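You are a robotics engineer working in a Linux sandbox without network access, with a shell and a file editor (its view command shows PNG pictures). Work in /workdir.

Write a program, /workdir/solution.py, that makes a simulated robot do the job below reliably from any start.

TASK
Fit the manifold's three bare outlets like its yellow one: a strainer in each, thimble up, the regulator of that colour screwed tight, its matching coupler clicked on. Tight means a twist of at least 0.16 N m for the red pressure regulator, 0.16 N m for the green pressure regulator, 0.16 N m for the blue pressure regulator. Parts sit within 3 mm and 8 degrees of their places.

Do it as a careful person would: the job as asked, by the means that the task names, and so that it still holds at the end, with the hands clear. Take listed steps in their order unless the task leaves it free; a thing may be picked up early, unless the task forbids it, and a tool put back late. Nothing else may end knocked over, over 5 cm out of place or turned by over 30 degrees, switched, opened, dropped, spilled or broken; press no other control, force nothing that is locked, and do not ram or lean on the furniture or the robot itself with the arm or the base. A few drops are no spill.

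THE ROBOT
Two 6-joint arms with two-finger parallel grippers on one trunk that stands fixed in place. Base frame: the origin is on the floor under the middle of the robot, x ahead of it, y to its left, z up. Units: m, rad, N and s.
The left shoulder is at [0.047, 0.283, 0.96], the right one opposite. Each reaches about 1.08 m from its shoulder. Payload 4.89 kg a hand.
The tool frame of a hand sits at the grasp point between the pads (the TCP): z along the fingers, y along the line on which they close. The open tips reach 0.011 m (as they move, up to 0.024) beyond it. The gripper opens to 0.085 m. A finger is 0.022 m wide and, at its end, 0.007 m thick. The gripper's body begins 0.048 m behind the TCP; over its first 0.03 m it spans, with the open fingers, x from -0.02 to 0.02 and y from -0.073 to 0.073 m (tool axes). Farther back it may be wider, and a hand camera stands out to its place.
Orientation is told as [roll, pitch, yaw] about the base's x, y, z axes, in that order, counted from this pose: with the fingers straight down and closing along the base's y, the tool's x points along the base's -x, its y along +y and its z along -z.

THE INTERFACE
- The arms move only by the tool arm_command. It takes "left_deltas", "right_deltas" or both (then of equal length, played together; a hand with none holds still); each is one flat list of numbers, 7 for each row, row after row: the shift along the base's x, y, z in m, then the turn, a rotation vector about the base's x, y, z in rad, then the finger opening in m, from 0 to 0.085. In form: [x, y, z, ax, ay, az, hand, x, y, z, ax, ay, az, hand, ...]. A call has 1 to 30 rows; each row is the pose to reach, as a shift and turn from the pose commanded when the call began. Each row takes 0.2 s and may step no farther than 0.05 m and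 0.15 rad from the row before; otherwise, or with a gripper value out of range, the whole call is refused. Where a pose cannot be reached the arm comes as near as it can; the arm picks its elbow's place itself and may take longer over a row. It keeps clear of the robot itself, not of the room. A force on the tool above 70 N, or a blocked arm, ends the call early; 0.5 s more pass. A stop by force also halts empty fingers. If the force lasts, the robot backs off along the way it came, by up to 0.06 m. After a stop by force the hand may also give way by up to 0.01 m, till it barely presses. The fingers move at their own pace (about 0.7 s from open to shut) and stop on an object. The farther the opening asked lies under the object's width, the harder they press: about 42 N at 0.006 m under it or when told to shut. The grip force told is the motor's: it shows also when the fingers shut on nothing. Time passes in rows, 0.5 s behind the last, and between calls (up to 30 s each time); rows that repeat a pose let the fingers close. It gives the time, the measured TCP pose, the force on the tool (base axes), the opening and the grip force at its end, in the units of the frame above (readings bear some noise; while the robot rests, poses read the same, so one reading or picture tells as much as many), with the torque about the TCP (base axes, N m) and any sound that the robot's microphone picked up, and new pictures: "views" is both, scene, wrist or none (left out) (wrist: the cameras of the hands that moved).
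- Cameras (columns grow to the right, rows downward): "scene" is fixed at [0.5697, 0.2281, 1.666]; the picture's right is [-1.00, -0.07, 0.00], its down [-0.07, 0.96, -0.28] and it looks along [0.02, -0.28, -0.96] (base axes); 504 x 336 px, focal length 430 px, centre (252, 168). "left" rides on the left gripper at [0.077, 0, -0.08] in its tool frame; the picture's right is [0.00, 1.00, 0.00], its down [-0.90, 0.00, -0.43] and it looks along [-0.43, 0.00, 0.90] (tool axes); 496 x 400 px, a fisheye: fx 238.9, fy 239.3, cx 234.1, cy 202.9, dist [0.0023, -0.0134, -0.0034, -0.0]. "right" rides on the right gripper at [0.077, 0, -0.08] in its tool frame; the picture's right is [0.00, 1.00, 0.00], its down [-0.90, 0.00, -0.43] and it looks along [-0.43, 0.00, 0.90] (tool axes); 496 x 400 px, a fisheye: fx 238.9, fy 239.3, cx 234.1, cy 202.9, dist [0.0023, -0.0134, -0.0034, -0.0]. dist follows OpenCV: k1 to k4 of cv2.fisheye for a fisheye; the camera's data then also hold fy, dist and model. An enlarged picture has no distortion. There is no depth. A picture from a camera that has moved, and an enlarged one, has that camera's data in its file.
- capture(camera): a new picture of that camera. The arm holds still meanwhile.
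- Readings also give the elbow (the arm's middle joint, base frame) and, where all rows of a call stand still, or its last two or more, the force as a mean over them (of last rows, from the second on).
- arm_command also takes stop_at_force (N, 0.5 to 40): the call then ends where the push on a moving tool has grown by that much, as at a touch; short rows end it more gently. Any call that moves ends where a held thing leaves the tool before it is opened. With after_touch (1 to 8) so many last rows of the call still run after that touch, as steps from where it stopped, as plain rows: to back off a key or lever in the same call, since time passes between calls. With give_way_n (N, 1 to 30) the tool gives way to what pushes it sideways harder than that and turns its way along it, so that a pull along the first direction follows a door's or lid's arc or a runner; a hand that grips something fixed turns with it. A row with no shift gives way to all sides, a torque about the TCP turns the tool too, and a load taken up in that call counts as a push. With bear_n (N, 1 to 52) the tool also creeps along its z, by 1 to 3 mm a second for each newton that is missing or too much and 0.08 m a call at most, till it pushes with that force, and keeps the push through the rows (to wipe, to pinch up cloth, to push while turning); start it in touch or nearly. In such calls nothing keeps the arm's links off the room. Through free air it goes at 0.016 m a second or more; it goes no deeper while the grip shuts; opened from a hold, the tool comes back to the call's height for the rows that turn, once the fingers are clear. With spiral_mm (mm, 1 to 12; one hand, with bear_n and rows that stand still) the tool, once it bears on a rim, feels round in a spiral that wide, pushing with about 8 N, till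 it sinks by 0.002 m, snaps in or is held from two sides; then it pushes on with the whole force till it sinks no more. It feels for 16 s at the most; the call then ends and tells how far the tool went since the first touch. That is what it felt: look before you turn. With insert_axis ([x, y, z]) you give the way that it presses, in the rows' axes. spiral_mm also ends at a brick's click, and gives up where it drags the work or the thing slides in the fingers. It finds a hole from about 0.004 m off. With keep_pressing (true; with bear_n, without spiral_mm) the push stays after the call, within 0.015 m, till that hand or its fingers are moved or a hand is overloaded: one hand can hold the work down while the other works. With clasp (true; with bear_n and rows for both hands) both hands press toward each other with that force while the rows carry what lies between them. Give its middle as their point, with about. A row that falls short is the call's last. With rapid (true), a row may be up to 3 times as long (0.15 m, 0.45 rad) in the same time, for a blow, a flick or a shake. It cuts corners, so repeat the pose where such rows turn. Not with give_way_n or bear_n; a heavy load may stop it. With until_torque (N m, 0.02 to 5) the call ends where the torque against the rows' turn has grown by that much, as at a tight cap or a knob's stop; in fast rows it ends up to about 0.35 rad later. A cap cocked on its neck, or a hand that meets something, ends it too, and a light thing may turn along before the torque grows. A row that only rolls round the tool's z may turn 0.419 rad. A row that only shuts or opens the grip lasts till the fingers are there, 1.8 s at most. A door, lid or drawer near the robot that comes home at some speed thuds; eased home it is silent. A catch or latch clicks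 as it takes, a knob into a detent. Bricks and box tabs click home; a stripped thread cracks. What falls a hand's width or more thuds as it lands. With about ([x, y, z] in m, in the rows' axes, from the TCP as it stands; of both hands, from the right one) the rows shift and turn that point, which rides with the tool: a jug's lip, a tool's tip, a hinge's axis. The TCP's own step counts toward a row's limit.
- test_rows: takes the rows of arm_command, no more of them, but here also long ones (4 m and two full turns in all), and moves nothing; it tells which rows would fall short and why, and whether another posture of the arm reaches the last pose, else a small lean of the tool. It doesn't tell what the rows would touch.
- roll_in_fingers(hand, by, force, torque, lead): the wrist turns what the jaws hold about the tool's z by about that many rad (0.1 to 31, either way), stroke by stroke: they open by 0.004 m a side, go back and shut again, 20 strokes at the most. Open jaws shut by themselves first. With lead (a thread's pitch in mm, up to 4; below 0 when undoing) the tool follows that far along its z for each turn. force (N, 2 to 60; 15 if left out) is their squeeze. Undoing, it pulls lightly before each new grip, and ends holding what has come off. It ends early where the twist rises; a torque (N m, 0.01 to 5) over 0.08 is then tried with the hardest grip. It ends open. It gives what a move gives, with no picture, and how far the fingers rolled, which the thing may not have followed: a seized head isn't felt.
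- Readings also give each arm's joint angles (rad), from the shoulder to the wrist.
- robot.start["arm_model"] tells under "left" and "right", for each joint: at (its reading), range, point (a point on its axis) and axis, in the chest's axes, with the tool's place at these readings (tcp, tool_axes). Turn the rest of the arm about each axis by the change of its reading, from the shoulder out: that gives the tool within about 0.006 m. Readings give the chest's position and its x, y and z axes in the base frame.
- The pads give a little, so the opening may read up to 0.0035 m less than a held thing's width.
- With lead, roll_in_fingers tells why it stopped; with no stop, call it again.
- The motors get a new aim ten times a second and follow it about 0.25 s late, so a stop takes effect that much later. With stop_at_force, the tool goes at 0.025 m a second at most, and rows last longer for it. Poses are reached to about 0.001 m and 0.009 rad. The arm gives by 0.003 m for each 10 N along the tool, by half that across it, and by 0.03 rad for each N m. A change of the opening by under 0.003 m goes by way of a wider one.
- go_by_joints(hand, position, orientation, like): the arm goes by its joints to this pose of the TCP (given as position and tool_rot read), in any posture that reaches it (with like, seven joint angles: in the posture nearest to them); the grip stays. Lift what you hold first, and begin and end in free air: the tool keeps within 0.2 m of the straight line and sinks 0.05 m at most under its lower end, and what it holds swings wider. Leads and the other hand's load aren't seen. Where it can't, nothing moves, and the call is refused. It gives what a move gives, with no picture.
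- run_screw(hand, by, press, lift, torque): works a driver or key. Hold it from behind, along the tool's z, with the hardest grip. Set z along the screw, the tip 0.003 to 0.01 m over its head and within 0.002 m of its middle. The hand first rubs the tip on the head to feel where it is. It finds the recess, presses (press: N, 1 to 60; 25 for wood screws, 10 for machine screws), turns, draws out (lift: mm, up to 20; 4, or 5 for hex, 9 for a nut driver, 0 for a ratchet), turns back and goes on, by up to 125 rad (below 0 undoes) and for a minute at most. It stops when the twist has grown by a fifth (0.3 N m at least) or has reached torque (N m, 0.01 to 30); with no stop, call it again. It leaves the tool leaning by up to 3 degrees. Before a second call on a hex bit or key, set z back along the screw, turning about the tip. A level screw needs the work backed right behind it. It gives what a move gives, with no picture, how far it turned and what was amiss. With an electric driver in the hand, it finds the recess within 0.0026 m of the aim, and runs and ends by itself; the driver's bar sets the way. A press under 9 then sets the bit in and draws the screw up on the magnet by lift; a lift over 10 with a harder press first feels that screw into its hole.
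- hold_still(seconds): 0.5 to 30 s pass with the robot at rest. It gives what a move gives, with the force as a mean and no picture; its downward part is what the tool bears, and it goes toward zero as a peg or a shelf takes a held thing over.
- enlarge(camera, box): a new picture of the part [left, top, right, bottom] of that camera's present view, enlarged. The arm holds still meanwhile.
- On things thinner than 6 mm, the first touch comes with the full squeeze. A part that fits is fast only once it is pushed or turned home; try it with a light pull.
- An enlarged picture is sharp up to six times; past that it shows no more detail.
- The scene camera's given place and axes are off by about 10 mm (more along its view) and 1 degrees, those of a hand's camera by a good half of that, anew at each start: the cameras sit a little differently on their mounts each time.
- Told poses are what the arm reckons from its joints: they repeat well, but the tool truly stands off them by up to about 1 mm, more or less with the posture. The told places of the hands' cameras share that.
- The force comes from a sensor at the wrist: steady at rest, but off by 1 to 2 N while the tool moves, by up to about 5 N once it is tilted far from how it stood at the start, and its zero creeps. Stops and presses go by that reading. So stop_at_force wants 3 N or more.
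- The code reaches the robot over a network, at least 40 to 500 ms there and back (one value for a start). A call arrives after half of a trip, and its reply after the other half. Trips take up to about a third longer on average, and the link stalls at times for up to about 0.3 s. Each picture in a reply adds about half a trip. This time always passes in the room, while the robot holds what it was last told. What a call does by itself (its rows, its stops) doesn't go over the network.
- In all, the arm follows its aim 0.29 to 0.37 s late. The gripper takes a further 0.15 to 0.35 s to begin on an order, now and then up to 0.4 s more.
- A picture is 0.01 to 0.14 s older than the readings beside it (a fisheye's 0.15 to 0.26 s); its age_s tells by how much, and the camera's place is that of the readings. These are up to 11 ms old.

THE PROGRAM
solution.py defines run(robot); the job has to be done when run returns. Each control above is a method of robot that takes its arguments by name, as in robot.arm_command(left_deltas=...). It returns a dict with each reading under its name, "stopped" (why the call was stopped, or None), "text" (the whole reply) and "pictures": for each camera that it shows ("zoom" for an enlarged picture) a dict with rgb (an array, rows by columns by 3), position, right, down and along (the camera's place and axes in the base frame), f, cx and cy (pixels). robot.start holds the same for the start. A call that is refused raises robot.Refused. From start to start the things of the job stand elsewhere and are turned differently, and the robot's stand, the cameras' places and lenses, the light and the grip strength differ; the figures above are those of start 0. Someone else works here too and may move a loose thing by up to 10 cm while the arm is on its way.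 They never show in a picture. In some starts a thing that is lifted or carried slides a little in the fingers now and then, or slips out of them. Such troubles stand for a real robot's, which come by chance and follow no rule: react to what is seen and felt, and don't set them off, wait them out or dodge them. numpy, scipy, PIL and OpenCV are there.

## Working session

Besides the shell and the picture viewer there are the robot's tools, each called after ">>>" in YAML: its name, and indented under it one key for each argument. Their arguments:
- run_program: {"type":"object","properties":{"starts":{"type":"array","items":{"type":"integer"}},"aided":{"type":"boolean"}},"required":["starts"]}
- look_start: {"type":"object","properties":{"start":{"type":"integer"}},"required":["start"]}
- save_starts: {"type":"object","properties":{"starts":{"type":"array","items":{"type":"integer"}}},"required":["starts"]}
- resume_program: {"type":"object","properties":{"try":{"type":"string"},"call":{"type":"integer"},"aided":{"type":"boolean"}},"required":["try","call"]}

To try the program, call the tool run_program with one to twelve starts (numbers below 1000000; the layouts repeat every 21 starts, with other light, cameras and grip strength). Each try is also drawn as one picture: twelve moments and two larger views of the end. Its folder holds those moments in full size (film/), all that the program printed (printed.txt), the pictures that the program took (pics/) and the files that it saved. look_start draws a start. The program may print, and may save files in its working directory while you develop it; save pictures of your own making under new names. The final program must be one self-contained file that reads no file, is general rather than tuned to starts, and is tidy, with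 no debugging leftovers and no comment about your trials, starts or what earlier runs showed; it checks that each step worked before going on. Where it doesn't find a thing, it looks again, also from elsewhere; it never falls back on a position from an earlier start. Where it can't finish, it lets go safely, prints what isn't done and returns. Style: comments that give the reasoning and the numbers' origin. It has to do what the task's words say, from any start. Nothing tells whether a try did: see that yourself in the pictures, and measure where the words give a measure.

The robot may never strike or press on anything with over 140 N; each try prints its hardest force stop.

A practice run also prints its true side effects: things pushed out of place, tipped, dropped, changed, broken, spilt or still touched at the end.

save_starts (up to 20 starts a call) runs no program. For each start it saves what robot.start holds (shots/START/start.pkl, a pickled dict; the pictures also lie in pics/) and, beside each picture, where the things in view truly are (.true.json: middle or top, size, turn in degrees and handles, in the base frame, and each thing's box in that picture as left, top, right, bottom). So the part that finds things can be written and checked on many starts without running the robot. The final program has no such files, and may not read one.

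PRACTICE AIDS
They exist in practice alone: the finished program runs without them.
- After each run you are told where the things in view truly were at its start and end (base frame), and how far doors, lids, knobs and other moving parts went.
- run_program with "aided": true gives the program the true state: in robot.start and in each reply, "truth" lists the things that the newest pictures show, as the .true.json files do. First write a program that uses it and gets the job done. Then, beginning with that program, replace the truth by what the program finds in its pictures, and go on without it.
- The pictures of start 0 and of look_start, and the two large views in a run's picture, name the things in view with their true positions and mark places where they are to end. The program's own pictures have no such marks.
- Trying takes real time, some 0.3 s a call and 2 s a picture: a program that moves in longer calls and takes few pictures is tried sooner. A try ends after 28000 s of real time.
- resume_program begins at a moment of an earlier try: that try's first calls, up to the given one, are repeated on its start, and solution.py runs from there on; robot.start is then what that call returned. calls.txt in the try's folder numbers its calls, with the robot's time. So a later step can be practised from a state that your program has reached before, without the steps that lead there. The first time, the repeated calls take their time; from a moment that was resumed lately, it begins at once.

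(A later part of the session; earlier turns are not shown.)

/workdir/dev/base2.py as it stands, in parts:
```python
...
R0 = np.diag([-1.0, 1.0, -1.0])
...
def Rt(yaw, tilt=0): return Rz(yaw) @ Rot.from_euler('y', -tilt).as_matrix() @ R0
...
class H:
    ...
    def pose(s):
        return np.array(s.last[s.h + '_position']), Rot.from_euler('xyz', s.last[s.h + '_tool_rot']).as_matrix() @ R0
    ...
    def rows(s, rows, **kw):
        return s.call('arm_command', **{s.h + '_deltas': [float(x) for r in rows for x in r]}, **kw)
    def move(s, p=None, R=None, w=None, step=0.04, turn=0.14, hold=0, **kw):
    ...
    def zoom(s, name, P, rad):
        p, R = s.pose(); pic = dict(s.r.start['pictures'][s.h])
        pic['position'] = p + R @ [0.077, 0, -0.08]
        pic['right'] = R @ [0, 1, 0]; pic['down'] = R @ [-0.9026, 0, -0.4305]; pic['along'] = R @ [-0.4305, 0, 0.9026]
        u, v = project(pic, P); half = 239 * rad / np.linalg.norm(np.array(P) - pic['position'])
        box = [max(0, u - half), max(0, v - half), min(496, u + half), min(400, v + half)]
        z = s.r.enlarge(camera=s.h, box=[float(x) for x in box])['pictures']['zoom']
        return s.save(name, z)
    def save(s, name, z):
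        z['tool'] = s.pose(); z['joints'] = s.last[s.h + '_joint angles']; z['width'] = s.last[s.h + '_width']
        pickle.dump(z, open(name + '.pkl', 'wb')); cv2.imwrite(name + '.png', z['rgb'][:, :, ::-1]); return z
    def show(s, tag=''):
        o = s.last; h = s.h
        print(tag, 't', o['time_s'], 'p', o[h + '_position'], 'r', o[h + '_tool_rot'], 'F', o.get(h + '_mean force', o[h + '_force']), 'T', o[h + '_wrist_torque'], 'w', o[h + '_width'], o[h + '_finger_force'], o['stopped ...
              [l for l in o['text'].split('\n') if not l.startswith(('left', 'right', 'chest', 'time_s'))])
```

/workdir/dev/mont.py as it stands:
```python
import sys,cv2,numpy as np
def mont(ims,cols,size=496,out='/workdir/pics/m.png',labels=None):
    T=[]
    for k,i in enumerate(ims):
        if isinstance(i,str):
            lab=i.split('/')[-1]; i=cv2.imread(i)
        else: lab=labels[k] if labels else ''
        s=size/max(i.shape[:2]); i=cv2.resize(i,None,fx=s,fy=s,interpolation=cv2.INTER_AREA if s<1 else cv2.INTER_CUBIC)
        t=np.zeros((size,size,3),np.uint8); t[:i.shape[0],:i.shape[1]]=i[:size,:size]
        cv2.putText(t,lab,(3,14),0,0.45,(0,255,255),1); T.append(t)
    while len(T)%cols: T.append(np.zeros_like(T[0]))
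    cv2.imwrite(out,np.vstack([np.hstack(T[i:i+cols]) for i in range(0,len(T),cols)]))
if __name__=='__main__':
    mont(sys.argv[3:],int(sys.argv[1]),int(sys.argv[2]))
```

View /workdir/pics/m.png

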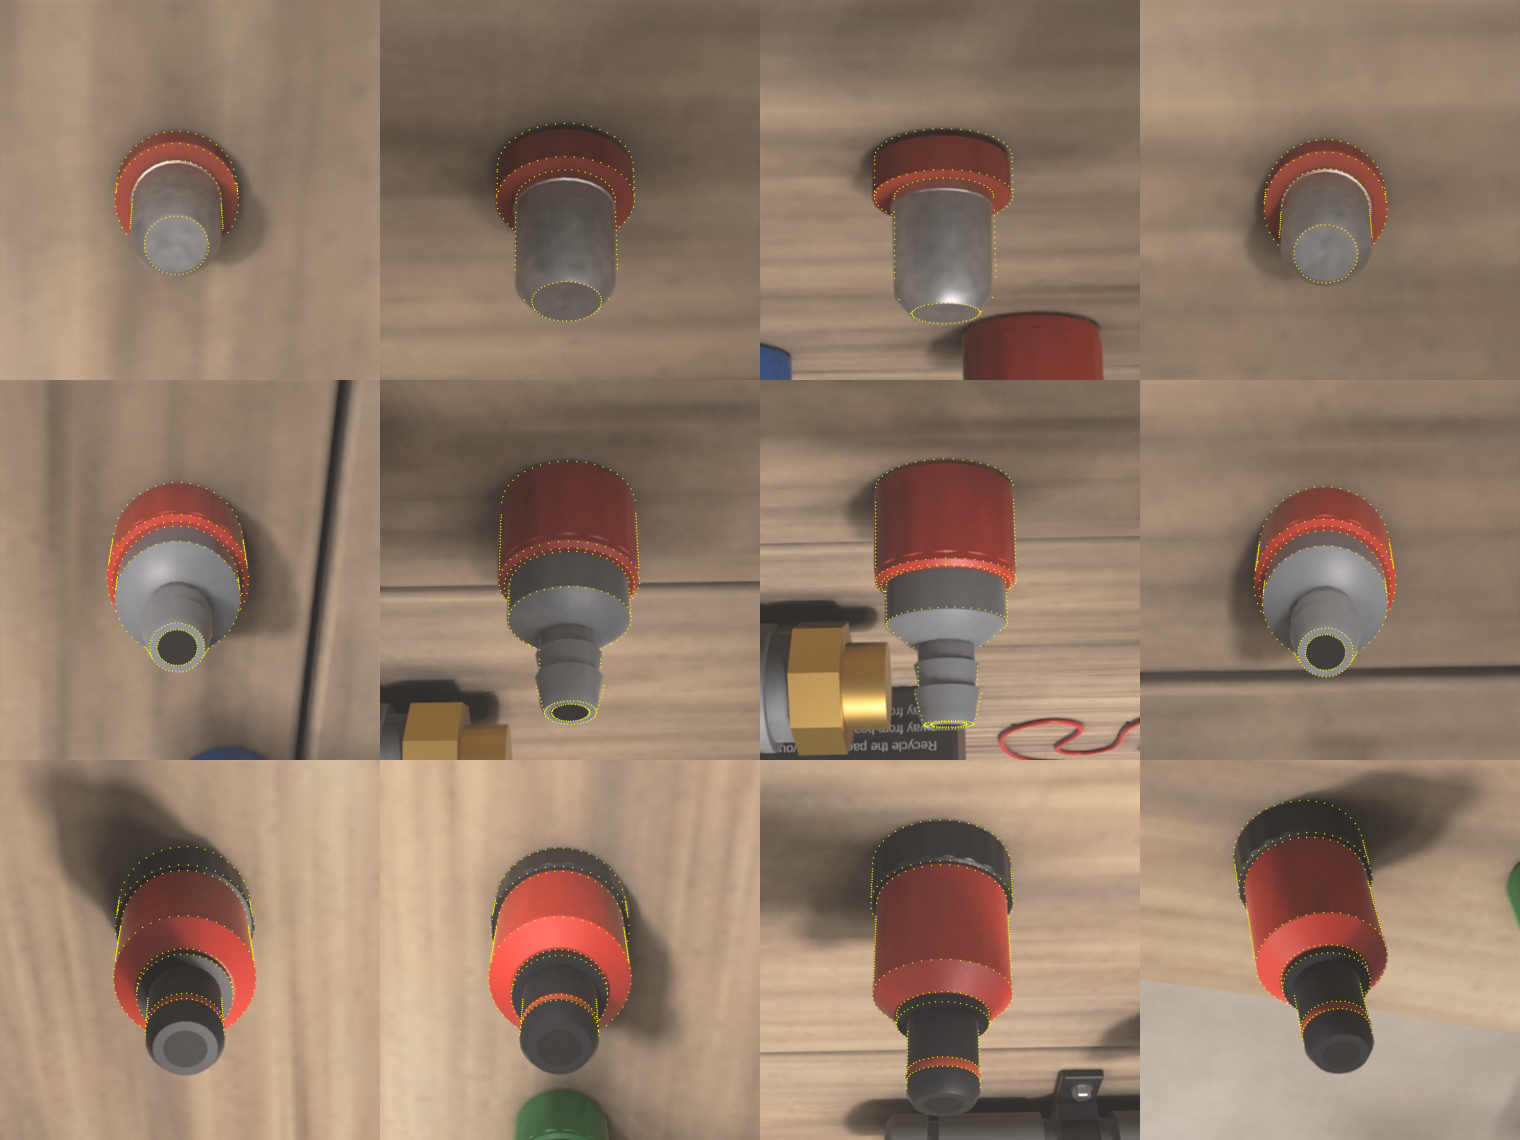

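```bash
cd /workdir; cat >> dev/base2.py <<'EOF'
    def truth(s, name, near):
        o = s.r.capture(camera=s.h); s.save('w_%d' % int(s.last['time_s']), o['pictures'][s.h])
        T = [t for t in o['truth'] if t['name'] == name]
        t = min(T, key=lambda t: np.linalg.norm(np.array(t['centre'][:2]) - near[:2])); print('truth', t['name'], t['centre'], t['yaw'], t['tilt'])
        return np.array(t['centre'])
    def settle(s, p, R, off=(0.003, 0.003, 0.004), n=3, show=False):
        off = np.array(off); p = np.array(p); rv0 = np.array([0.015, 0.015, 0.015])
        for k in range(n):
            q, Q = s.pose(); d = p - q; rv = Rot.from_matrix(R @ Q.T).as_rotvec()
            if show: print('   err', np.round(d * 1000, 1), np.round(rv * 1000))
            if np.linalg.norm(d[:2]) < 0.00025 and np.linalg.norm(rv) < 0.004 and not show: break
            s.rows([[*(d + off), *(rv + rv0), s.w]] * 2 + [[*d, *rv, s.w]] * 2)
EOF
cat dev/base2.py > solution.py; cat >> solution.py <<'EOF'
def run(robot):
    L, b = H(robot, 'left'), H(robot, 'right')
    L.move([0.45, 0.45, 1.1])
    b.move([0.605, 0.152, 0.90], R0)
    b.move([0.605, 0.152, 0.81], R0, w=0.04, hold=2)
    P = b.truth('thimble strainer', np.array([0.605, 0.152]))
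    b.move([P[0], P[1], 0.81], R0)
    P = b.truth('thimble strainer', np.array([0.605, 0.152]))
    b.settle([P[0], P[1], 0.80], R0, n=6, show=True)
    for k in range(8):
        b.rows([[0, 0, -0.003, 0, 0, 0, b.w]]); b.show('down')
    b.move([P[0], P[1], 0.7205 + 0.009 + 0.024], R0, step=0.005, stop_at_force=8); b.show('at')
    b.zoom('pre', P, 0.03)
    for w in (0.016, 0.0125, 0.009, 0.0):
        b.w = w; b.rows([[0, 0, 0, 0, 0, 0, w]] * 3); b.show('grip')
    p, R = b.pose(); grip = R.T @ (np.array([P[0], P[1], 0.7205]) - p)
    b.move([P[0], P[1], 0.87], R0, hold=2); b.show('up')
    p, R = b.pose(); b.zoom('held', p + R @ grip + [0, 0, 0.01], 0.025)
    b.truth('thimble strainer', p)
    O = np.array([0.7751, -0.0452, 0.7877]); grip[1] = 0
    b.move(O - R0 @ grip + [0, 0, 0.06], R0)
    b.move(O - R0 @ grip + [0, 0, 0.006], R0, step=0.01, hold=1)
    b.settle(O - R0 @ grip + [0, 0, 0.006], R0); b.show('over')
    b.zoom('over', O + [0, 0, 0.005], 0.03)
    for k in range(8):
        b.rows([[0, 0, -0.002, 0, 0, 0, b.w]] * 3); b.show('ins')
    b.zoom('in', O + [0, 0, 0.005], 0.03)
    b.truth('thimble strainer', O)
EOF
```

```text
(no output)
```

>>> run_program:
  starts: [0]
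  aided: true

```text
start 0: the program ran to its end; ended at 57 s after 45 calls; force stops 0; side effects: dm strainer blue is still touched; picture: runs/007_start0/film.png
truly, at the start (base frame, m): thimble strainer middle [0.686, 0.245, 0.731], turned 5.0 degrees; thimble strainer middle [0.742, 0.016, 0.731], turned -27.0 degrees; thimble strainer middle [0.605, 0.152, 0.731], turned -29.0 degrees; red pressure regulator middle [0.617, -0.134, 0.752], turned -59.0 degrees; red hose coupler middle [0.691, 0.169, 0.744], turned 37.0 degrees; green pressure regulator middle [0.693, -0.045, 0.752], turned -22.0 degrees; green hose coupler middle [0.62, -0.207, 0.744], turned 42.0 degrees; blue pressure regulator middle [0.634, 0.02, 0.752], turned -19.0 degrees; blue hose coupler middle [0.706, 0.105, 0.744], turned -174.0 degrees
truly, at the end (base frame, m): thimble strainer middle [0.686, 0.245, 0.731], turned 5.0 degrees; thimble strainer middle [0.742, 0.016, 0.731], turned -27.0 degrees; thimble strainer middle [0.775, -0.046, 0.793], turned -29.0 degrees; red pressure regulator middle [0.617, -0.134, 0.752], turned -59.0 degrees; red hose coupler middle [0.691, 0.169, 0.744], turned 37.0 degrees; green pressure regulator middle [0.693, -0.045, 0.752], turned -22.0 degrees; green hose coupler middle [0.62, -0.207, 0.744], turned 42.0 degrees; blue pressure regulator middle [0.634, 0.02, 0.752], turned -19.0 degrees; blue hose coupler middle [0.706, 0.105, 0.744], turned -174.0 degrees; sealed battery No. 2 middle [0.91, -0.08, 0.77], turned -93.0 degrees; sealed battery No. 1 middle [0.93, 0.1, 0.77], turned -86.0 degrees; measuring jug middle [0.98, -0.23, 0.792], turned 70.0 degrees; sponge middle [1.06, -0.06, 0.736]; tape measure middle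 [1.05, 0.1, 0.753], turned -60.0 degrees
0.1517, 0.7845] r [-0.003, -0.002, 0.002] F [-0.5, 0.0, 0.5] T [0.01, -0.08, 0.02] w 0.0403 0.0 None []
down t 23.2 p [0.6051, 0.1518, 0.7817] r [-0.003, -0.002, 0.002] F [-1.0, -0.5, 0.8] T [0.07, -0.15, -0.01] w 0.0403 0.0 None []
down t 24.2 p [0.6053, 0.1518, 0.7784] r [-0.003, -0.002, 0.002] F [-0.3, 0.7, 0.4] T [-0.08, -0.05, 0.01] w 0.0403 0.1 None []
down t 25.1 p [0.6052, 0.1519, 0.7757] r [-0.003, -0.002, 0.002] F [-0.4, 0.1, 1.1] T [0.02, -0.07, 0.01] w 0.0403 0.0 None []
at t 26.9 p [0.605, 0.152, 0.7536] r [-0.003, -0.002, 0.002] F [-0.2, 0.3, 0.8] T [-0.03, -0.04, 0.0] w 0.0403 0.1 None []
grip t 29.1 p [0.605, 0.152, 0.7537] r [-0.004, -0.002, -0.007] F [-0.29, 0.26, 0.93] T [0.01, -0.09, 0.0] w 0.0156 0.0 None []
grip t 30.5 p [0.6051, 0.152, 0.7537] r [-0.004, -0.002, -0.007] F [-0.49, 0.1, 0.99] T [-0.02, -0.09, 0.0] w 0.0137 2.6 None []
grip t 32.3 p [0.605, 0.152, 0.7537] r [-0.004, -0.002, -0.007] F [-0.49, -0.01, 1.13] T [0.01, -0.07, 0.0] w 0.0132 24.1 None []
grip t 33.6 p [0.6051, 0.152, 0.7537] r [-0.004, -0.002, -0.007] F [-0.45, -0.28, 1.21] T [0.02, -0.12, 0.01] w 0.0132 41.6 None []
up t 35.4 p [0.6046, 0.1522, 0.8697] r [0.0, 0.002, 0.002] F [-0.94, 0.44, 0.77] T [-0.12, -0.04, 0.0] w 0.0132 42.1 None []
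truth thimble strainer [0.605, 0.151, 0.847] -29.0 1
over t 44.9 p [0.775, -0.0452, 0.8266] r [-0.004, 0.0, 0.0] F [-0.2, 0.4, 0.2] T [-0.06, -0.01, 0.0] w 0.0132 41.8 None []
ins t 46.5 p [0.775, -0.0456, 0.8246] r [-0.004, 0.0, 0.002] F [-0.11, 0.22, 1.02] T [-0.03, -0.02, -0.01] w 0.0132 42.0 None []
ins t 47.9 p [0.775, -0.0454, 0.8225] r [-0.004, 0.0, 0.002] F [-0.26, 0.18, 1.19] T [-0.01, 0.0, 0.0] w 0.0132 41.9 None []
ins t 49.2 p [0.775, -0.0452, 0.8205] r [-0.004, 0.0, 0.002] F [-0.26, 0.25, 1.3] T [-0.05, -0.01, 0.01] w 0.0132 41.4 None []
ins t 50.6 p [0.775, -0.0452, 0.8184] r [-0.004, 0.0, 0.002] F [-0.3, 0.34, 0.84] T [-0.1, -0.09, 0.02] w 0.0132 41.2 None []
ins t 52.0 p [0.775, -0.0453, 0.8162] r [-0.004, 0.0, 0.002] F [-0.85, 0.36, 0.99] T [-0.04, -0.11, 0.02] w 0.0132 41.5 None []
ins t 53.4 p [0.7749, -0.0451, 0.8157] r [-0.004, 0.0, 0.0] F [-0.84, 0.37, 3.3] T [-0.04, -0.01, 0.01] w 0.0132 41.9 None []
ins t 54.7 p [0.775, -0.045, 0.8157] r [-0.004, 0.0, 0.002] F [-1.52, 0.16, 6.64] T [-0.1, -0.04, 0.01] w 0.0132 41.8 None []
ins t 56.1 p [0.7752, -0.045, 0.8156] r [-0.004, 0.0, 0.002] F [-2.32, -0.24, 9.99] T [-0.19, 0.01, 0.01] w 0.0132 41.6 None []
truth thimble strainer [0.775, -0.046, 0.793] -29.0 0
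```

```bash
cd /workdir/runs/007_start0; head -14 printed.txt | cut -c1-130; python3 ../../dev/mont.py 3 400 pre.png held.png over.png in.png $(ls w_*.png | tail -2)
```

```text
truth thimble strainer [0.605, 0.152, 0.731] -29.0 0
truth thimble strainer [0.605, 0.152, 0.731] -29.0 0
   err [ -0.2  -0.8 -10.5] [ 2. -2.  5.]
   err [0.6 0.9 0.3] [-7.  7. -7.]
   err [-0.3 -0.6  0.1] [ 3. -3.  3.]
   err [-0.3  0.3 -0.4] [-4. -2. -4.]
   err [ 0.7 -0.2  0.1] [-2. -2.  5.]
   err [-0.3  0.2 -0.3] [ 0.  0. -3.]
down t 18.4 p [0.6051, 0.1517, 0.7966] r [-0.003, -0.002, 0.002] F [-0.3, 0.2, 0.8] T [-0.04, -0.07, 0.0] w 0.0403 0.1 None []
down t 19.4 p [0.6051, 0.1517, 0.7936] r [-0.003, -0.002, 0.002] F [0.3, 0.3, 0.7] T [-0.04, 0.02, 0.0] w 0.0403 0.0 None []
down t 20.3 p [0.6051, 0.1517, 0.7906] r [-0.003, -0.002, 0.002] F [-0.2, 0.0, 0.9] T [0.0, -0.04, -0.01] w 0.0403 0.1 None []
down t 21.3 p [0.605, 0.1517, 0.7875] r [-0.003, -0.002, 0.002] F [-0.6, 0.0, 0.5] T [0.01, -0.08, -0.02] w 0.0403 0.0 None []
down t 22.2 p [0.6053, 0.1517, 0.7845] r [-0.003, -0.002, 0.002] F [-0.5, 0.0, 0.5] T [0.01, -0.08, 0.02] w 0.0403 0.0 None []
down t 23.2 p [0.6051, 0.1518, 0.7817] r [-0.003, -0.002, 0.002] F [-1.0, -0.5, 0.8] T [0.07, -0.15, -0.01] w 0.0403 0.0 None []
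```

View /workdir/pics/m.png

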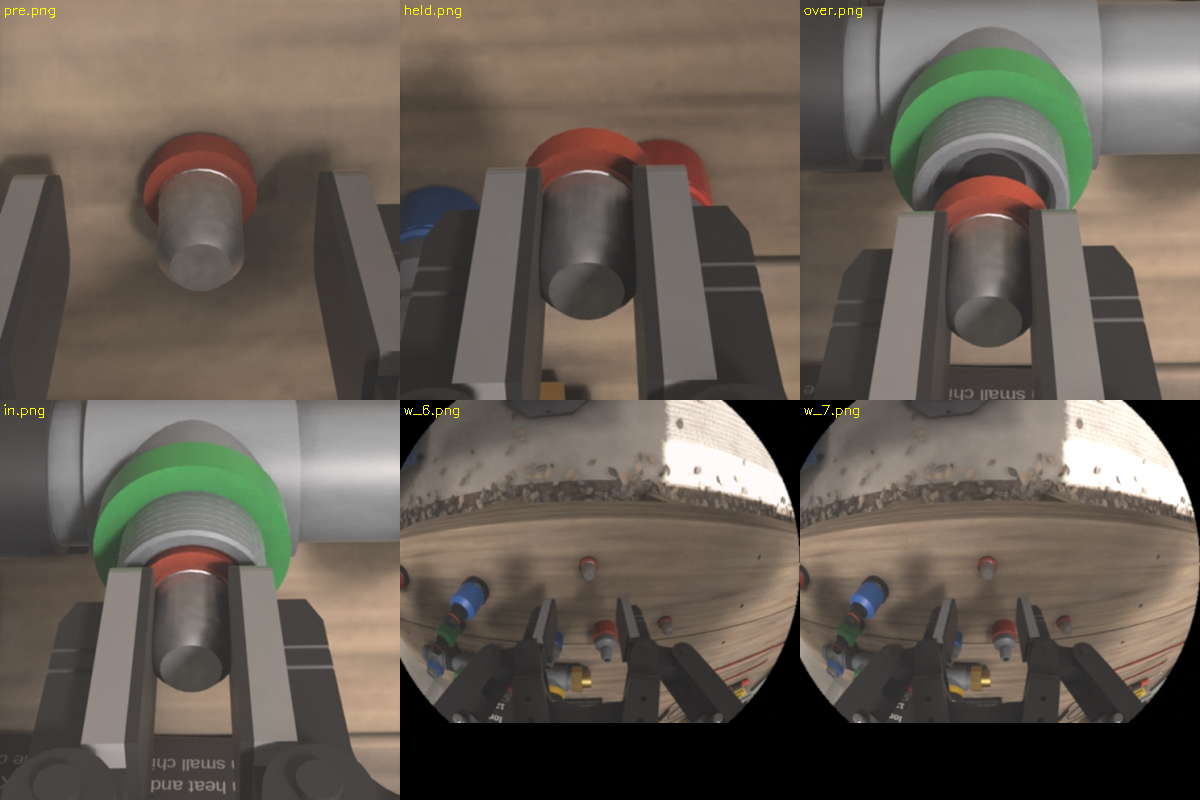

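```bash
cd /workdir; cat dev/base2.py > solution.py; cat >> solution.py <<'EOF'
def run(robot):
    b = H(robot, 'right')
    b.w = 0.03; b.rows([[0, 0, 0.002, 0, 0, 0, b.w]] * 3)
    O = np.array([0.7751, -0.0452, 0.7877])
    b.move([O[0], O[1], 0.90], R0); b.zoom('seated', O, 0.03)
    b.move([0.693, -0.045, 0.86], R0, w=0.055)
    P = b.truth('green pressure regulator', np.array([0.693, -0.045]))
    b.move([P[0], P[1], 0.83], R0, hold=2)
    P = b.truth('green pressure regulator', np.array([0.693, -0.045]))
    b.move([P[0], P[1], 0.7205 + 0.018 + 0.024], R0, step=0.005, stop_at_force=8); b.show('at')
    b.w = 0.0; b.rows([[0, 0, 0, 0, 0, 0, b.w]] * 3); b.show('grip')
    p, R = b.pose(); grip = R.T @ (np.array([P[0], P[1], 0.7205]) - p); grip[1] = 0
    b.move([P[0], P[1], 0.89], R0, hold=2); b.show('up')
    p, R = b.pose(); b.zoom('held', p + R @ grip + [0, 0, 0.03], 0.04)
    b.move(O - R0 @ grip + [0, 0, 0.04], R0)
    b.settle(O - R0 @ grip + [0, 0, 0.03], R0); b.show('over')
    b.move(O - R0 @ grip + [0, 0, 0.004], R0, step=0.005, stop_at_force=5); b.show('near')
    b.zoom('over', O + [0, 0, 0.02], 0.04)
    for k in range(12):
        o = b.rows([[0, 0, -0.0015, 0, 0, 0, b.w]] * 3); b.show('ins')
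        if o['right_mean force'][2] > 7: break
    b.zoom('in', O + [0, 0, 0.02], 0.04)
    b.truth('green pressure regulator', O)
    for k in range(6):
        b.rows([[0, 0, 0, 0, 0, -0.1 * i, b.w] for i in (1, 2, 3, 4, 4, 4)]); b.show('turn')
    b.truth('green pressure regulator', O)
EOF
```

```text
(no output)
```

>>> resume_program:
  try: "007_start0"
  call: 45
  aided: true

```text
start 0: the program ran to its end; ended at 104 s after 35 calls; force stops 0; side effects: dm regulator green is still touched; picture: runs/008_start0/film.png
truly, at the start (base frame, m): thimble strainer middle [0.686, 0.245, 0.731], turned 5.0 degrees; thimble strainer middle [0.742, 0.016, 0.731], turned -27.0 degrees; thimble strainer middle [0.605, 0.152, 0.731], turned -29.0 degrees; red pressure regulator middle [0.617, -0.134, 0.752], turned -59.0 degrees; red hose coupler middle [0.691, 0.169, 0.744], turned 37.0 degrees; green pressure regulator middle [0.693, -0.045, 0.752], turned -22.0 degrees; green hose coupler middle [0.62, -0.207, 0.744], turned 42.0 degrees; blue pressure regulator middle [0.634, 0.02, 0.752], turned -19.0 degrees; blue hose coupler middle [0.706, 0.105, 0.744], turned -174.0 degrees
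truly, at the end (base frame, m): thimble strainer middle [0.686, 0.245, 0.731], turned 5.0 degrees; thimble strainer middle [0.742, 0.016, 0.731], turned -27.0 degrees; thimble strainer middle [0.775, -0.046, 0.793], turned -29.0 degrees; red pressure regulator middle [0.617, -0.134, 0.752], turned -59.0 degrees; red hose coupler middle [0.691, 0.169, 0.744], turned 37.0 degrees; green pressure regulator middle [0.775, -0.046, 0.813], turned -158.0 degrees; green hose coupler middle [0.62, -0.207, 0.744], turned 42.0 degrees; blue pressure regulator middle [0.634, 0.02, 0.752], turned -19.0 degrees; blue hose coupler middle [0.706, 0.105, 0.744], turned -174.0 degrees; sealed battery No. 2 middle [0.91, -0.08, 0.77], turned -93.0 degrees; sealed battery No. 1 middle [0.93, 0.1, 0.77], turned -86.0 degrees; measuring jug middle [0.98, -0.23, 0.792], turned 70.0 degrees; sponge middle [1.06, -0.06, 0.736]; tape measure middle [1.05, 0.1, 0.753], turned -60.0 degrees
4] F [-0.26, -0.41, 1.13] T [0.02, -0.07, 0.01] w 0.0317 41.5 None []
up t 70.2 p [0.693, -0.0449, 0.8902] r [0.005, -0.002, -0.005] F [-0.59, 0.2, 0.48] T [0.05, -0.08, 0.02] w 0.0317 42.2 None []
over t 76.5 p [0.7747, -0.0449, 0.8594] r [0.0, 0.002, 0.0] F [-0.4, -0.2, 0.7] T [0.06, -0.05, 0.02] w 0.0317 41.9 None []
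near t 78.5 p [0.7749, -0.045, 0.8338] r [0.0, 0.002, 0.001] F [0.0, -0.1, 0.0] T [0.03, -0.02, 0.01] w 0.0317 41.5 None []
ins t 80.1 p [0.775, -0.0449, 0.8322] r [0.0, 0.002, 0.001] F [-0.57, 0.03, -0.04] T [-0.05, -0.1, 0.02] w 0.0317 41.5 None []
ins t 81.5 p [0.7746, -0.0448, 0.8311] r [0.0, 0.002, 0.001] F [-0.33, 0.46, -0.29] T [-0.08, -0.08, 0.02] w 0.0317 41.7 None []
ins t 82.8 p [0.7746, -0.0457, 0.8289] r [0.002, 0.002, 0.001] F [-0.48, 0.25, 0.74] T [0.17, -0.03, 0.02] w 0.0317 41.7 None []
ins t 84.2 p [0.7749, -0.0457, 0.8276] r [0.0, 0.002, 0.001] F [-1.12, 0.46, 0.01] T [0.02, -0.16, 0.02] w 0.0317 41.9 None []
ins t 85.6 p [0.7746, -0.0455, 0.8259] r [0.002, 0.002, 0.001] F [-0.41, 0.38, 0.01] T [-0.02, 0.0, 0.0] w 0.0317 41.6 None []
ins t 87.0 p [0.7746, -0.0454, 0.8244] r [0.002, 0.004, 0.001] F [-0.27, 1.34, 0.19] T [-0.07, 0.08, 0.01] w 0.0317 41.7 None []
ins t 88.3 p [0.7747, -0.0453, 0.8244] r [0.002, 0.004, 0.001] F [-3.79, 0.21, 2.88] T [0.0, 0.13, 0.0] w 0.0317 41.6 None []
ins t 89.7 p [0.7747, -0.0453, 0.8244] r [0.002, 0.004, 0.001] F [-4.9, -0.46, 6.02] T [0.02, 0.13, 0.0] w 0.0317 42.0 None []
ins t 91.0 p [0.7746, -0.0453, 0.8244] r [0.002, 0.004, 0.001] F [-2.24, -0.02, 7.63] T [0.01, 0.15, 0.01] w 0.0317 41.4 None []
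truth green pressure regulator [0.775, -0.046, 0.814] -21.0 0
turn t 93.5 p [0.7746, -0.0452, 0.8242] r [0.0, 0.002, -0.394] F [-3.77, -0.21, 8.05] T [0.19, -0.07, 0.04] w 0.0317 41.9 None []
turn t 95.4 p [0.7747, -0.0451, 0.8241] r [0.002, -0.002, -0.794] F [-3.06, -1.01, 7.86] T [0.3, 0.06, 0.04] w 0.0317 41.7 None []
turn t 97.4 p [0.7747, -0.0451, 0.824] r [0.002, 0.0, -1.197] F [-2.8, -0.32, 7.39] T [-0.01, 0.04, 0.04] w 0.0317 41.8 None []
turn t 99.4 p [0.7747, -0.045, 0.8238] r [0.002, 0.0, -1.597] F [-2.74, -0.35, 7.47] T [0.0, 0.05, 0.05] w 0.0317 41.5 None []
turn t 101.4 p [0.7748, -0.045, 0.8237] r [0.002, 0.001, -1.993] F [-2.09, 0.31, 7.44] T [-0.1, 0.16, 0.03] w 0.0317 42.0 None []
turn t 103.4 p [0.7749, -0.0451, 0.8236] r [0.002, 0.002, -2.393] F [-2.38, -0.32, 5.61] T [0.04, -0.03, 0.05] w 0.0317 42.5 None []
truth green pressure regulator [0.775, -0.046, 0.813] -158.0 0
```

```bash
cd /workdir; cat dev/base2.py > solution.py; cat >> solution.py <<'EOF'
def run(robot):
    b = H(robot, 'right')
    O = np.array([0.7751, -0.0452, 0.7877]); tot = 2.4; n = 0
    for stroke in range(6):
        p, R = b.pose()
        b.w = 0.041; b.rows([[0, 0, 0.002 if stroke == 0 else 0, 0, 0, 0, b.w]] * 3)
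        b.move(p, Rt(2.4)); b.show('back')
        b.w = 0.0; b.rows([[0, 0, 0, 0, 0, 0, b.w]] * 3); b.show('grip')
        for k in range(12):
            o = b.rows([[0, 0, -0.00012 * min(i, 4) / 4, 0, 0, -0.1 * i, b.w] for i in (1, 2, 3, 4, 4, 4)]); tot += 0.4
            if k % 4 == 3 or abs(o['right_wrist_torque'][2]) > 0.08: b.show('turn %.1f' % tot)
            if abs(o['right_wrist_torque'][2]) > 0.1: break
        else: continue
        break
    b.truth('green pressure regulator', O)
    for k in range(14):
        o = b.rows([[0, 0, 0, 0, 0, -0.05, b.w]] * 3); tot += 0.05
        b.show('turn %.2f' % tot)
    b.truth('green pressure regulator', O)
    b.zoom('in', O + [0, 0, 0.02], 0.04)
EOF
```

```text
(no output)
```

>>> resume_program:
  try: "008_start0"
  call: 80
  aided: true

```text
start 0: the program ran to its end; ended at 254 s after 74 calls; force stops 0; side effects: dm regulator green is still touched; picture: runs/009_start0/film.png
truly, at the start (base frame, m): thimble strainer middle [0.686, 0.245, 0.731], turned 5.0 degrees; thimble strainer middle [0.742, 0.016, 0.731], turned -27.0 degrees; thimble strainer middle [0.605, 0.152, 0.731], turned -29.0 degrees; red pressure regulator middle [0.617, -0.134, 0.752], turned -59.0 degrees; red hose coupler middle [0.691, 0.169, 0.744], turned 37.0 degrees; green pressure regulator middle [0.693, -0.045, 0.752], turned -22.0 degrees; green hose coupler middle [0.62, -0.207, 0.744], turned 42.0 degrees; blue pressure regulator middle [0.634, 0.02, 0.752], turned -19.0 degrees; blue hose coupler middle [0.706, 0.105, 0.744], turned -174.0 degrees
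truly, at the end (base frame, m): thimble strainer middle [0.686, 0.245, 0.731], turned 5.0 degrees; thimble strainer middle [0.742, 0.016, 0.731], turned -27.0 degrees; red pressure regulator middle [0.617, -0.134, 0.752], turned -59.0 degrees; red hose coupler middle [0.691, 0.169, 0.744], turned 37.0 degrees; green pressure regulator middle [0.775, -0.046, 0.809], turned -22.0 degrees; green hose coupler middle [0.62, -0.207, 0.744], turned 42.0 degrees; blue pressure regulator middle [0.634, 0.02, 0.752], turned -19.0 degrees; blue hose coupler middle [0.706, 0.105, 0.744], turned -174.0 degrees; sealed battery No. 2 middle [0.91, -0.08, 0.77], turned -93.0 degrees; sealed battery No. 1 middle [0.93, 0.1, 0.77], turned -86.0 degrees; measuring jug middle [0.98, -0.23, 0.792], turned 70.0 degrees; sponge middle [1.06, -0.06, 0.736]; tape measure middle [1.05, 0.1, 0.753], turned -60.0 degrees
0.045, 0.8199] r [-0.002, -0.005, 2.4] F [-0.9, -0.3, 0.5] T [0.06, -0.13, 0.0] w 0.0415 0.0 None []
grip t 223.8 p [0.7748, -0.0452, 0.82] r [0.0, -0.005, 2.398] F [-0.82, -0.81, 0.87] T [0.03, 0.04, 0.01] w 0.0317 41.5 None []
turn 18.4 t 231.7 p [0.7747, -0.0452, 0.8196] r [-0.002, -0.007, 0.806] F [0.29, -0.39, 0.48] T [0.07, 0.04, 0.04] w 0.0317 41.2 None []
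turn 18.8 t 233.6 p [0.7747, -0.0451, 0.8194] r [0.0, -0.005, 0.408] F [0.31, -0.11, 0.28] T [-0.04, 0.11, 0.32] w 0.0317 41.4 None []
truth green pressure regulator [0.775, -0.046, 0.809] -19.0 0
turn 18.85 t 235.3 p [0.7747, -0.0451, 0.8194] r [0.0, -0.005, 0.359] F [0.04, -0.38, 0.41] T [0.02, -0.01, 0.3] w 0.0317 41.6 None []
turn 18.90 t 236.6 p [0.7747, -0.0451, 0.8194] r [0.0, -0.005, 0.325] F [0.47, -0.21, 0.53] T [-0.02, -0.03, 0.74] w 0.0317 41.8 None []
turn 18.95 t 238.0 p [0.7747, -0.0451, 0.8194] r [0.0, -0.005, 0.272] F [-0.14, -0.4, 0.51] T [0.01, -0.02, 0.7] w 0.0317 41.0 None []
turn 19.00 t 239.4 p [0.7753, -0.045, 0.8194] r [0.0, -0.007, 0.222] F [2.02, 0.57, 0.31] T [-0.01, -0.1, 0.64] w 0.0319 41.8 None []
turn 19.05 t 240.7 p [0.775, -0.0451, 0.8194] r [0.0, 0.0, 0.169] F [-0.02, 0.04, 0.46] T [-0.03, -0.01, 0.59] w 0.0319 41.8 None []
turn 19.10 t 242.1 p [0.7751, -0.0451, 0.8194] r [0.0, 0.0, 0.115] F [0.41, -0.08, 0.06] T [-0.03, 0.02, 0.49] w 0.0319 42.2 None []
turn 19.15 t 243.4 p [0.7751, -0.0451, 0.8194] r [0.0, 0.0, 0.064] F [-0.2, -0.23, 0.34] T [-0.01, -0.05, 0.43] w 0.0319 41.8 None []
turn 19.20 t 244.8 p [0.7751, -0.0451, 0.8194] r [0.0, 0.0, 0.012] F [0.11, -0.82, 0.1] T [0.02, -0.01, 0.4] w 0.0317 42.0 None []
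turn 19.25 t 246.2 p [0.775, -0.0452, 0.8193] r [0.0, 0.0, -0.038] F [-0.19, 0.08, 0.31] T [0.02, -0.15, 0.26] w 0.0317 41.5 None []
turn 19.30 t 247.6 p [0.775, -0.0452, 0.8194] r [0.0, 0.0, -0.083] F [-0.06, -0.52, 0.42] T [0.05, -0.03, 0.57] w 0.0317 41.8 None []
turn 19.35 t 248.9 p [0.775, -0.0453, 0.8194] r [0.0, 0.0, -0.127] F [0.05, -0.24, 0.8] T [-0.07, 0.02, 0.71] w 0.0312 42.1 None []
turn 19.40 t 250.3 p [0.775, -0.0453, 0.8193] r [0.0, 0.0, -0.176] F [-0.03, -0.36, 0.75] T [-0.06, -0.02, 0.87] w 0.0312 41.8 None []
turn 19.45 t 251.7 p [0.7749, -0.0453, 0.8193] r [0.0, 0.0, -0.223] F [0.23, -0.03, 0.09] T [-0.03, 0.0, 0.76] w 0.0317 41.9 None []
turn 19.50 t 253.0 p [0.7749, -0.0453, 0.8193] r [0.0, 0.0, -0.277] F [-0.41, -0.18, 0.42] T [-0.01, -0.09, 0.65] w 0.0317 41.6 None []
truth green pressure regulator [0.775, -0.046, 0.809] -22.0 0
```

```bash
cd /workdir; cat dev/base2.py > solution.py; cat >> solution.py <<'EOF'
def run(robot):
    b = H(robot, 'right')
    O = np.array([0.7751, -0.0452, 0.7877])
    b.w = 0.045; b.rows([[0, 0, 0.0, 0, 0, 0, b.w]] * 3)
    b.move([O[0], O[1], 0.92], R0); b.zoom('seated', O + [0, 0, 0.02], 0.045)
    b.move([0.62, -0.207, 0.88], R0, w=0.05)
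    P = b.truth('green hose coupler', np.array([0.62, -0.207]))
    b.move([P[0], P[1], 0.82], R0, hold=2)
    P = b.truth('green hose coupler', P)
    b.move([P[0], P[1], 0.82], R0, hold=2)
    b.move([P[0], P[1], 0.7205 + 0.005 + 0.024], R0, step=0.005, stop_at_force=8); b.show('at')
    b.w = 0.0; b.rows([[0, 0, 0, 0, 0, 0, b.w]] * 3); b.show('grip')
    p, R = b.pose(); grip = R.T @ (np.array([P[0], P[1], 0.7205]) - p); grip[1] = 0
    b.move([P[0], P[1], 0.90], R0, hold=2); b.show('up')
    p, R = b.pose(); b.zoom('held', p + R @ grip + [0, 0, 0.025], 0.035)
    T = np.array([O[0], O[1], 0.8413])
    b.move(T - R0 @ grip + [0, 0, 0.03], R0)
    b.settle(T - R0 @ grip + [0, 0, 0.01], R0); b.show('over')
    b.zoom('over', T + [0, 0, 0.01], 0.04)
    b.move(T - R0 @ grip + [0, 0, 0.0], R0, step=0.005, stop_at_force=5); b.show('near')
    for k in range(25):
        o = b.rows([[0, 0, -0.002, 0, 0, 0, b.w]] * 3); b.show('ins')
        if o['right_mean force'][2] > 38: break
    b.zoom('in', T + [0, 0, 0.0], 0.04)
    b.truth('green hose coupler', O)
    p, R = b.pose()
    for k in range(12):
        o = b.rows([[0, 0, 0.002, 0, 0, 0, b.w]] * 3); b.show('pull')
        if o['right_mean force'][2] < -8: break
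    b.truth('green hose coupler', O)
    b.w = 0.045; b.rows([[0, 0, -0.003, 0, 0, 0, b.w]] * 3)
    b.move([O[0], O[1], 0.95], R0)
    b.move([0.63, 0.02, 0.89], Rt(0, 0.9), hold=3); b.zoom('y0', [0.772, 0.025, 0.82], 0.11)
EOF
```

```text
(no output)
```

>>> resume_program:
  try: "009_start0"
  call: 154
  aided: true

```text
start 0: the program crashed; ended at 257 s after 2 calls; force stops 0; side effects: none; picture: runs/010_start0/film.png
truly, at the start (base frame, m): thimble strainer middle [0.686, 0.245, 0.731], turned 5.0 degrees; thimble strainer middle [0.742, 0.016, 0.731], turned -27.0 degrees; thimble strainer middle [0.605, 0.152, 0.731], turned -29.0 degrees; red pressure regulator middle [0.617, -0.134, 0.752], turned -59.0 degrees; red hose coupler middle [0.691, 0.169, 0.744], turned 37.0 degrees; green pressure regulator middle [0.693, -0.045, 0.752], turned -22.0 degrees; green hose coupler middle [0.62, -0.207, 0.744], turned 42.0 degrees; blue pressure regulator middle [0.634, 0.02, 0.752], turned -19.0 degrees; blue hose coupler middle [0.706, 0.105, 0.744], turned -174.0 degrees
truly, at the end (base frame, m): thimble strainer middle [0.686, 0.245, 0.731], turned 5.0 degrees; thimble strainer middle [0.742, 0.016, 0.731], turned -27.0 degrees; red pressure regulator middle [0.617, -0.134, 0.752], turned -59.0 degrees; red hose coupler middle [0.691, 0.169, 0.744], turned 37.0 degrees; green pressure regulator middle [0.775, -0.046, 0.809], turned -22.0 degrees; green hose coupler middle [0.62, -0.207, 0.744], turned 42.0 degrees; blue pressure regulator middle [0.634, 0.02, 0.752], turned -19.0 degrees; blue hose coupler middle [0.706, 0.105, 0.744], turned -174.0 degrees; sealed battery No. 2 middle [0.91, -0.08, 0.77], turned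 -93.0 degrees; sealed battery No. 1 middle [0.93, 0.1, 0.77], turned -86.0 degrees; measuring jug middle [0.98, -0.23, 0.792], turned 70.0 degrees; sponge middle [1.06, -0.06, 0.736]; tape measure middle [1.05, 0.1, 0.753], turned -60.0 degrees
Traceback (most recent call last):
  File "solution.py", line 71, in run
    b.move([O[0], O[1], 0.92], R0); b.zoom('seated', O + [0, 0, 0.02], 0.045)
                                    ~~~~~~^^^^^^^^^^^^^^^^^^^^^^^^^^^^^^^^^^^
  File "solution.py", line 41, in zoom
    p, R = s.pose(); pic = dict(s.r.start['pictures'][s.h])
                                ~~~~~~~~~~~~~~~~~~~~~^^^^^
KeyError: 'right'
```

```bash
cd /workdir; sed -i "s/pic = dict(s.r.start\['pictures'\]\[s.h\])/pic = dict(f=238.9, fy=239.3, cx=234.1, cy=202.9, dist=[0.0023, -0.0134, -0.0034, 0], model='fisheye')/" dev/base2.py solution.py
```

```text
(no output)
```

>>> resume_program:
  try: "009_start0"
  call: 154
  aided: true

```text
start 0: the program ran to its end; ended at 331 s after 59 calls; force stops 0; side effects: none; picture: runs/011_start0/film.png
truly, at the start (base frame, m): thimble strainer middle [0.686, 0.245, 0.731], turned 5.0 degrees; thimble strainer middle [0.742, 0.016, 0.731], turned -27.0 degrees; thimble strainer middle [0.605, 0.152, 0.731], turned -29.0 degrees; red pressure regulator middle [0.617, -0.134, 0.752], turned -59.0 degrees; red hose coupler middle [0.691, 0.169, 0.744], turned 37.0 degrees; green pressure regulator middle [0.693, -0.045, 0.752], turned -22.0 degrees; green hose coupler middle [0.62, -0.207, 0.744], turned 42.0 degrees; blue pressure regulator middle [0.634, 0.02, 0.752], turned -19.0 degrees; blue hose coupler middle [0.706, 0.105, 0.744], turned -174.0 degrees
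truly, at the end (base frame, m): thimble strainer middle [0.686, 0.245, 0.731], turned 5.0 degrees; thimble strainer middle [0.742, 0.016, 0.731], turned -27.0 degrees; red pressure regulator middle [0.617, -0.134, 0.752], turned -59.0 degrees; red hose coupler middle [0.691, 0.169, 0.744], turned 37.0 degrees; green pressure regulator middle [0.775, -0.046, 0.809], turned -22.0 degrees; green hose coupler middle [0.775, -0.046, 0.846], turned 43.0 degrees; blue pressure regulator middle [0.634, 0.02, 0.752], turned -19.0 degrees; blue hose coupler middle [0.706, 0.105, 0.744], turned -174.0 degrees; sealed battery No. 2 middle [0.91, -0.08, 0.77], turned -93.0 degrees; sealed battery No. 1 middle [0.93, 0.1, 0.77], turned -86.0 degrees; measuring jug middle [0.98, -0.23, 0.792], turned 70.0 degrees; tape measure middle [1.05, 0.1, 0.753], turned -60.0 degrees
 t 301.7 p [0.7743, -0.0451, 0.8499] r [-0.003, -0.002, 0.004] F [-6.73, -3.16, 27.18] T [0.04, 0.11, 0.0] w 0.0271 42.0 None []
ins t 303.1 p [0.7743, -0.0451, 0.8499] r [-0.003, -0.003, 0.004] F [-8.16, -3.79, 31.04] T [0.0, 0.03, -0.02] w 0.0271 41.6 None []
ins t 304.4 p [0.7743, -0.0451, 0.8497] r [-0.004, -0.005, 0.002] F [-8.96, -4.48, 34.52] T [0.04, 0.05, -0.06] w 0.0271 41.3 None []
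ins t 305.8 p [0.7743, -0.0452, 0.8492] r [-0.003, -0.007, 0.0] F [-9.04, -4.61, 36.1] T [0.01, 0.11, -0.09] w 0.0271 41.8 None []
ins t 307.1 p [0.7747, -0.0453, 0.848] r [-0.003, -0.007, 0.0] F [-8.05, -3.84, 37.66] T [-0.11, 0.18, -0.09] w 0.0271 42.0 None []
ins t 308.5 p [0.775, -0.0451, 0.8468] r [-0.003, -0.007, 0.0] F [-8.68, -4.01, 39.43] T [-0.1, 0.14, -0.1] w 0.0271 41.7 None []
truth green hose coupler [0.775, -0.046, 0.846] 43.0 0
pull t 310.4 p [0.775, -0.0451, 0.8468] r [-0.003, -0.009, 0.002] F [-5.11, -2.86, 35.87] T [-0.09, 0.13, -0.08] w 0.0271 42.0 None []
pull t 311.7 p [0.775, -0.0451, 0.8468] r [-0.003, -0.009, 0.002] F [-4.13, -2.47, 32.1] T [-0.12, 0.14, -0.05] w 0.0271 41.9 None []
pull t 313.1 p [0.775, -0.0451, 0.8468] r [-0.003, -0.009, 0.002] F [-3.3, -2.18, 28.58] T [-0.01, 0.04, -0.04] w 0.0271 41.6 None []
pull t 314.4 p [0.775, -0.0451, 0.8468] r [-0.003, -0.009, 0.002] F [-2.45, -1.8, 24.9] T [-0.02, -0.02, -0.03] w 0.0271 42.0 None []
pull t 315.8 p [0.775, -0.0451, 0.8468] r [-0.003, -0.007, 0.002] F [-1.76, -1.49, 20.94] T [-0.03, -0.06, -0.01] w 0.0271 42.3 None []
pull t 317.2 p [0.775, -0.0451, 0.8468] r [-0.003, -0.007, 0.003] F [-0.95, -1.31, 17.42] T [0.05, -0.06, -0.01] w 0.0271 41.5 None []
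pull t 318.6 p [0.775, -0.0451, 0.8468] r [-0.003, -0.007, 0.003] F [-0.13, -0.76, 13.54] T [0.02, -0.12, 0.0] w 0.0271 41.7 None []
pull t 319.9 p [0.775, -0.0451, 0.8468] r [-0.003, -0.006, 0.004] F [0.8, -0.08, 9.65] T [0.01, -0.19, -0.01] w 0.0271 42.3 None []
pull t 321.3 p [0.775, -0.0451, 0.8468] r [-0.003, -0.004, 0.004] F [-1.72, -0.5, 6.3] T [0.02, -0.12, 0.01] w 0.0271 42.0 None []
pull t 322.7 p [0.7749, -0.0452, 0.8469] r [-0.003, -0.006, 0.004] F [2.25, 0.94, 2.53] T [-0.02, -0.19, 0.01] w 0.0271 42.4 None []
pull t 324.0 p [0.7751, -0.0451, 0.8469] r [-0.003, -0.002, 0.003] F [-0.1, 0.4, -1.12] T [-0.03, -0.21, 0.0] w 0.0271 42.0 None []
pull t 325.4 p [0.7749, -0.0452, 0.8469] r [-0.003, -0.002, 0.003] F [3.43, 1.65, -6.07] T [-0.1, -0.23, 0.0] w 0.0271 41.4 None []
truth green hose coupler [0.775, -0.046, 0.846] 43.0 0
```

```bash
cd /workdir/runs/011_start0; head -32 printed.txt | tail -24 | cut -c1-200; python3 ../../dev/mont.py 5 300 seated.png held.png over.png in.png y0.png
```

```text
ins t 281.2 p [0.7738, -0.0453, 0.8658] r [-0.005, 0.002, 0.004] F [-0.62, -0.08, -0.04] T [0.04, -0.08, 0.01] w 0.0271 41.7 None []
ins t 282.5 p [0.7743, -0.0453, 0.8639] r [-0.004, 0.0, 0.004] F [0.48, 0.58, 0.7] T [0.08, -0.03, 0.01] w 0.0271 41.9 None []
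ins t 283.9 p [0.7743, -0.0451, 0.8628] r [-0.004, 0.0, 0.004] F [0.04, 0.07, 3.36] T [0.02, -0.02, 0.0] w 0.0271 41.5 None []
ins t 285.3 p [0.7743, -0.0451, 0.8618] r [-0.005, 0.0, 0.004] F [-0.24, -0.49, 5.02] T [0.07, -0.01, 0.01] w 0.0271 41.8 None []
ins t 286.6 p [0.7741, -0.045, 0.8592] r [-0.005, 0.0, 0.004] F [-0.69, 0.2, 4.99] T [-0.06, -0.1, 0.0] w 0.0271 41.9 None []
ins t 288.0 p [0.774, -0.0451, 0.8578] r [-0.005, 0.0, 0.004] F [-0.22, 0.33, 4.5] T [-0.1, -0.05, 0.0] w 0.0271 41.7 None []
ins t 289.4 p [0.7741, -0.045, 0.8561] r [-0.005, 0.0, 0.004] F [-0.45, -0.15, 5.55] T [-0.02, -0.04, -0.01] w 0.0271 41.5 None []
ins t 290.8 p [0.7742, -0.045, 0.8557] r [-0.005, 0.0, 0.004] F [-0.84, -0.42, 7.86] T [-0.02, -0.01, 0.0] w 0.0271 42.2 None []
ins t 292.1 p [0.7743, -0.0451, 0.855] r [-0.005, 0.0, 0.004] F [-1.33, -0.59, 10.14] T [0.0, 0.05, -0.01] w 0.0271 41.9 None []
ins t 293.5 p [0.7744, -0.0448, 0.8545] r [-0.005, 0.0, 0.004] F [-2.67, -1.42, 12.89] T [0.07, -0.03, 0.0] w 0.0271 41.7 None []
ins t 294.8 p [0.7744, -0.0449, 0.854] r [-0.005, -0.002, 0.004] F [-3.09, -1.68, 15.3] T [0.05, 0.02, 0.0] w 0.0271 41.6 None []
ins t 296.2 p [0.7743, -0.0451, 0.85] r [-0.005, 0.0, 0.004] F [-2.89, -1.39, 13.21] T [0.0, 0.03, 0.0] w 0.0271 41.3 None ['heard: snap']
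ins t 297.6 p [0.7743, -0.0451, 0.85] r [-0.005, 0.0, 0.004] F [-3.58, -1.68, 16.42] T [0.04, 0.06, 0.01] w 0.0271 41.4 None []
ins t 298.9 p [0.7743, -0.0451, 0.8499] r [-0.003, -0.002, 0.004] F [-4.64, -2.12, 20.05] T [0.01, 0.04, -0.01] w 0.0271 41.4 None []
ins t 300.3 p [0.7743, -0.0451, 0.8499] r [-0.003, -0.002, 0.004] F [-5.62, -2.68, 23.7] T [0.01, 0.06, 0.01] w 0.0271 41.9 None []
ins t 301.7 p [0.7743, -0.0451, 0.8499] r [-0.003, -0.002, 0.004] F [-6.73, -3.16, 27.18] T [0.04, 0.11, 0.0] w 0.0271 42.0 None []
ins t 303.1 p [0.7743, -0.0451, 0.8499] r [-0.003, -0.003, 0.004] F [-8.16, -3.79, 31.04] T [0.0, 0.03, -0.02] w 0.0271 41.6 None []
ins t 304.4 p [0.7743, -0.0451, 0.8497] r [-0.004, -0.005, 0.002] F [-8.96, -4.48, 34.52] T [0.04, 0.05, -0.06] w 0.0271 41.3 None []
ins t 305.8 p [0.7743, -0.0452, 0.8492] r [-0.003, -0.007, 0.0] F [-9.04, -4.61, 36.1] T [0.01, 0.11, -0.09] w 0.0271 41.8 None []
ins t 307.1 p [0.7747, -0.0453, 0.848] r [-0.003, -0.007, 0.0] F [-8.05, -3.84, 37.66] T [-0.11, 0.18, -0.09] w 0.0271 42.0 None []
ins t 308.5 p [0.775, -0.0451, 0.8468] r [-0.003, -0.007, 0.0] F [-8.68, -4.01, 39.43] T [-0.1, 0.14, -0.1] w 0.0271 41.7 None []
truth green hose coupler [0.775, -0.046, 0.846] 43.0 0
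pull t 310.4 p [0.775, -0.0451, 0.8468] r [-0.003, -0.009, 0.002] F [-5.11, -2.86, 35.87] T [-0.09, 0.13, -0.08] w 0.0271 42.0 None []
pull t 311.7 p [0.775, -0.0451, 0.8468] r [-0.003, -0.009, 0.002] F [-4.13, -2.47, 32.1] T [-0.12, 0.14, -0.05] w 0.0271 41.9 None []
```

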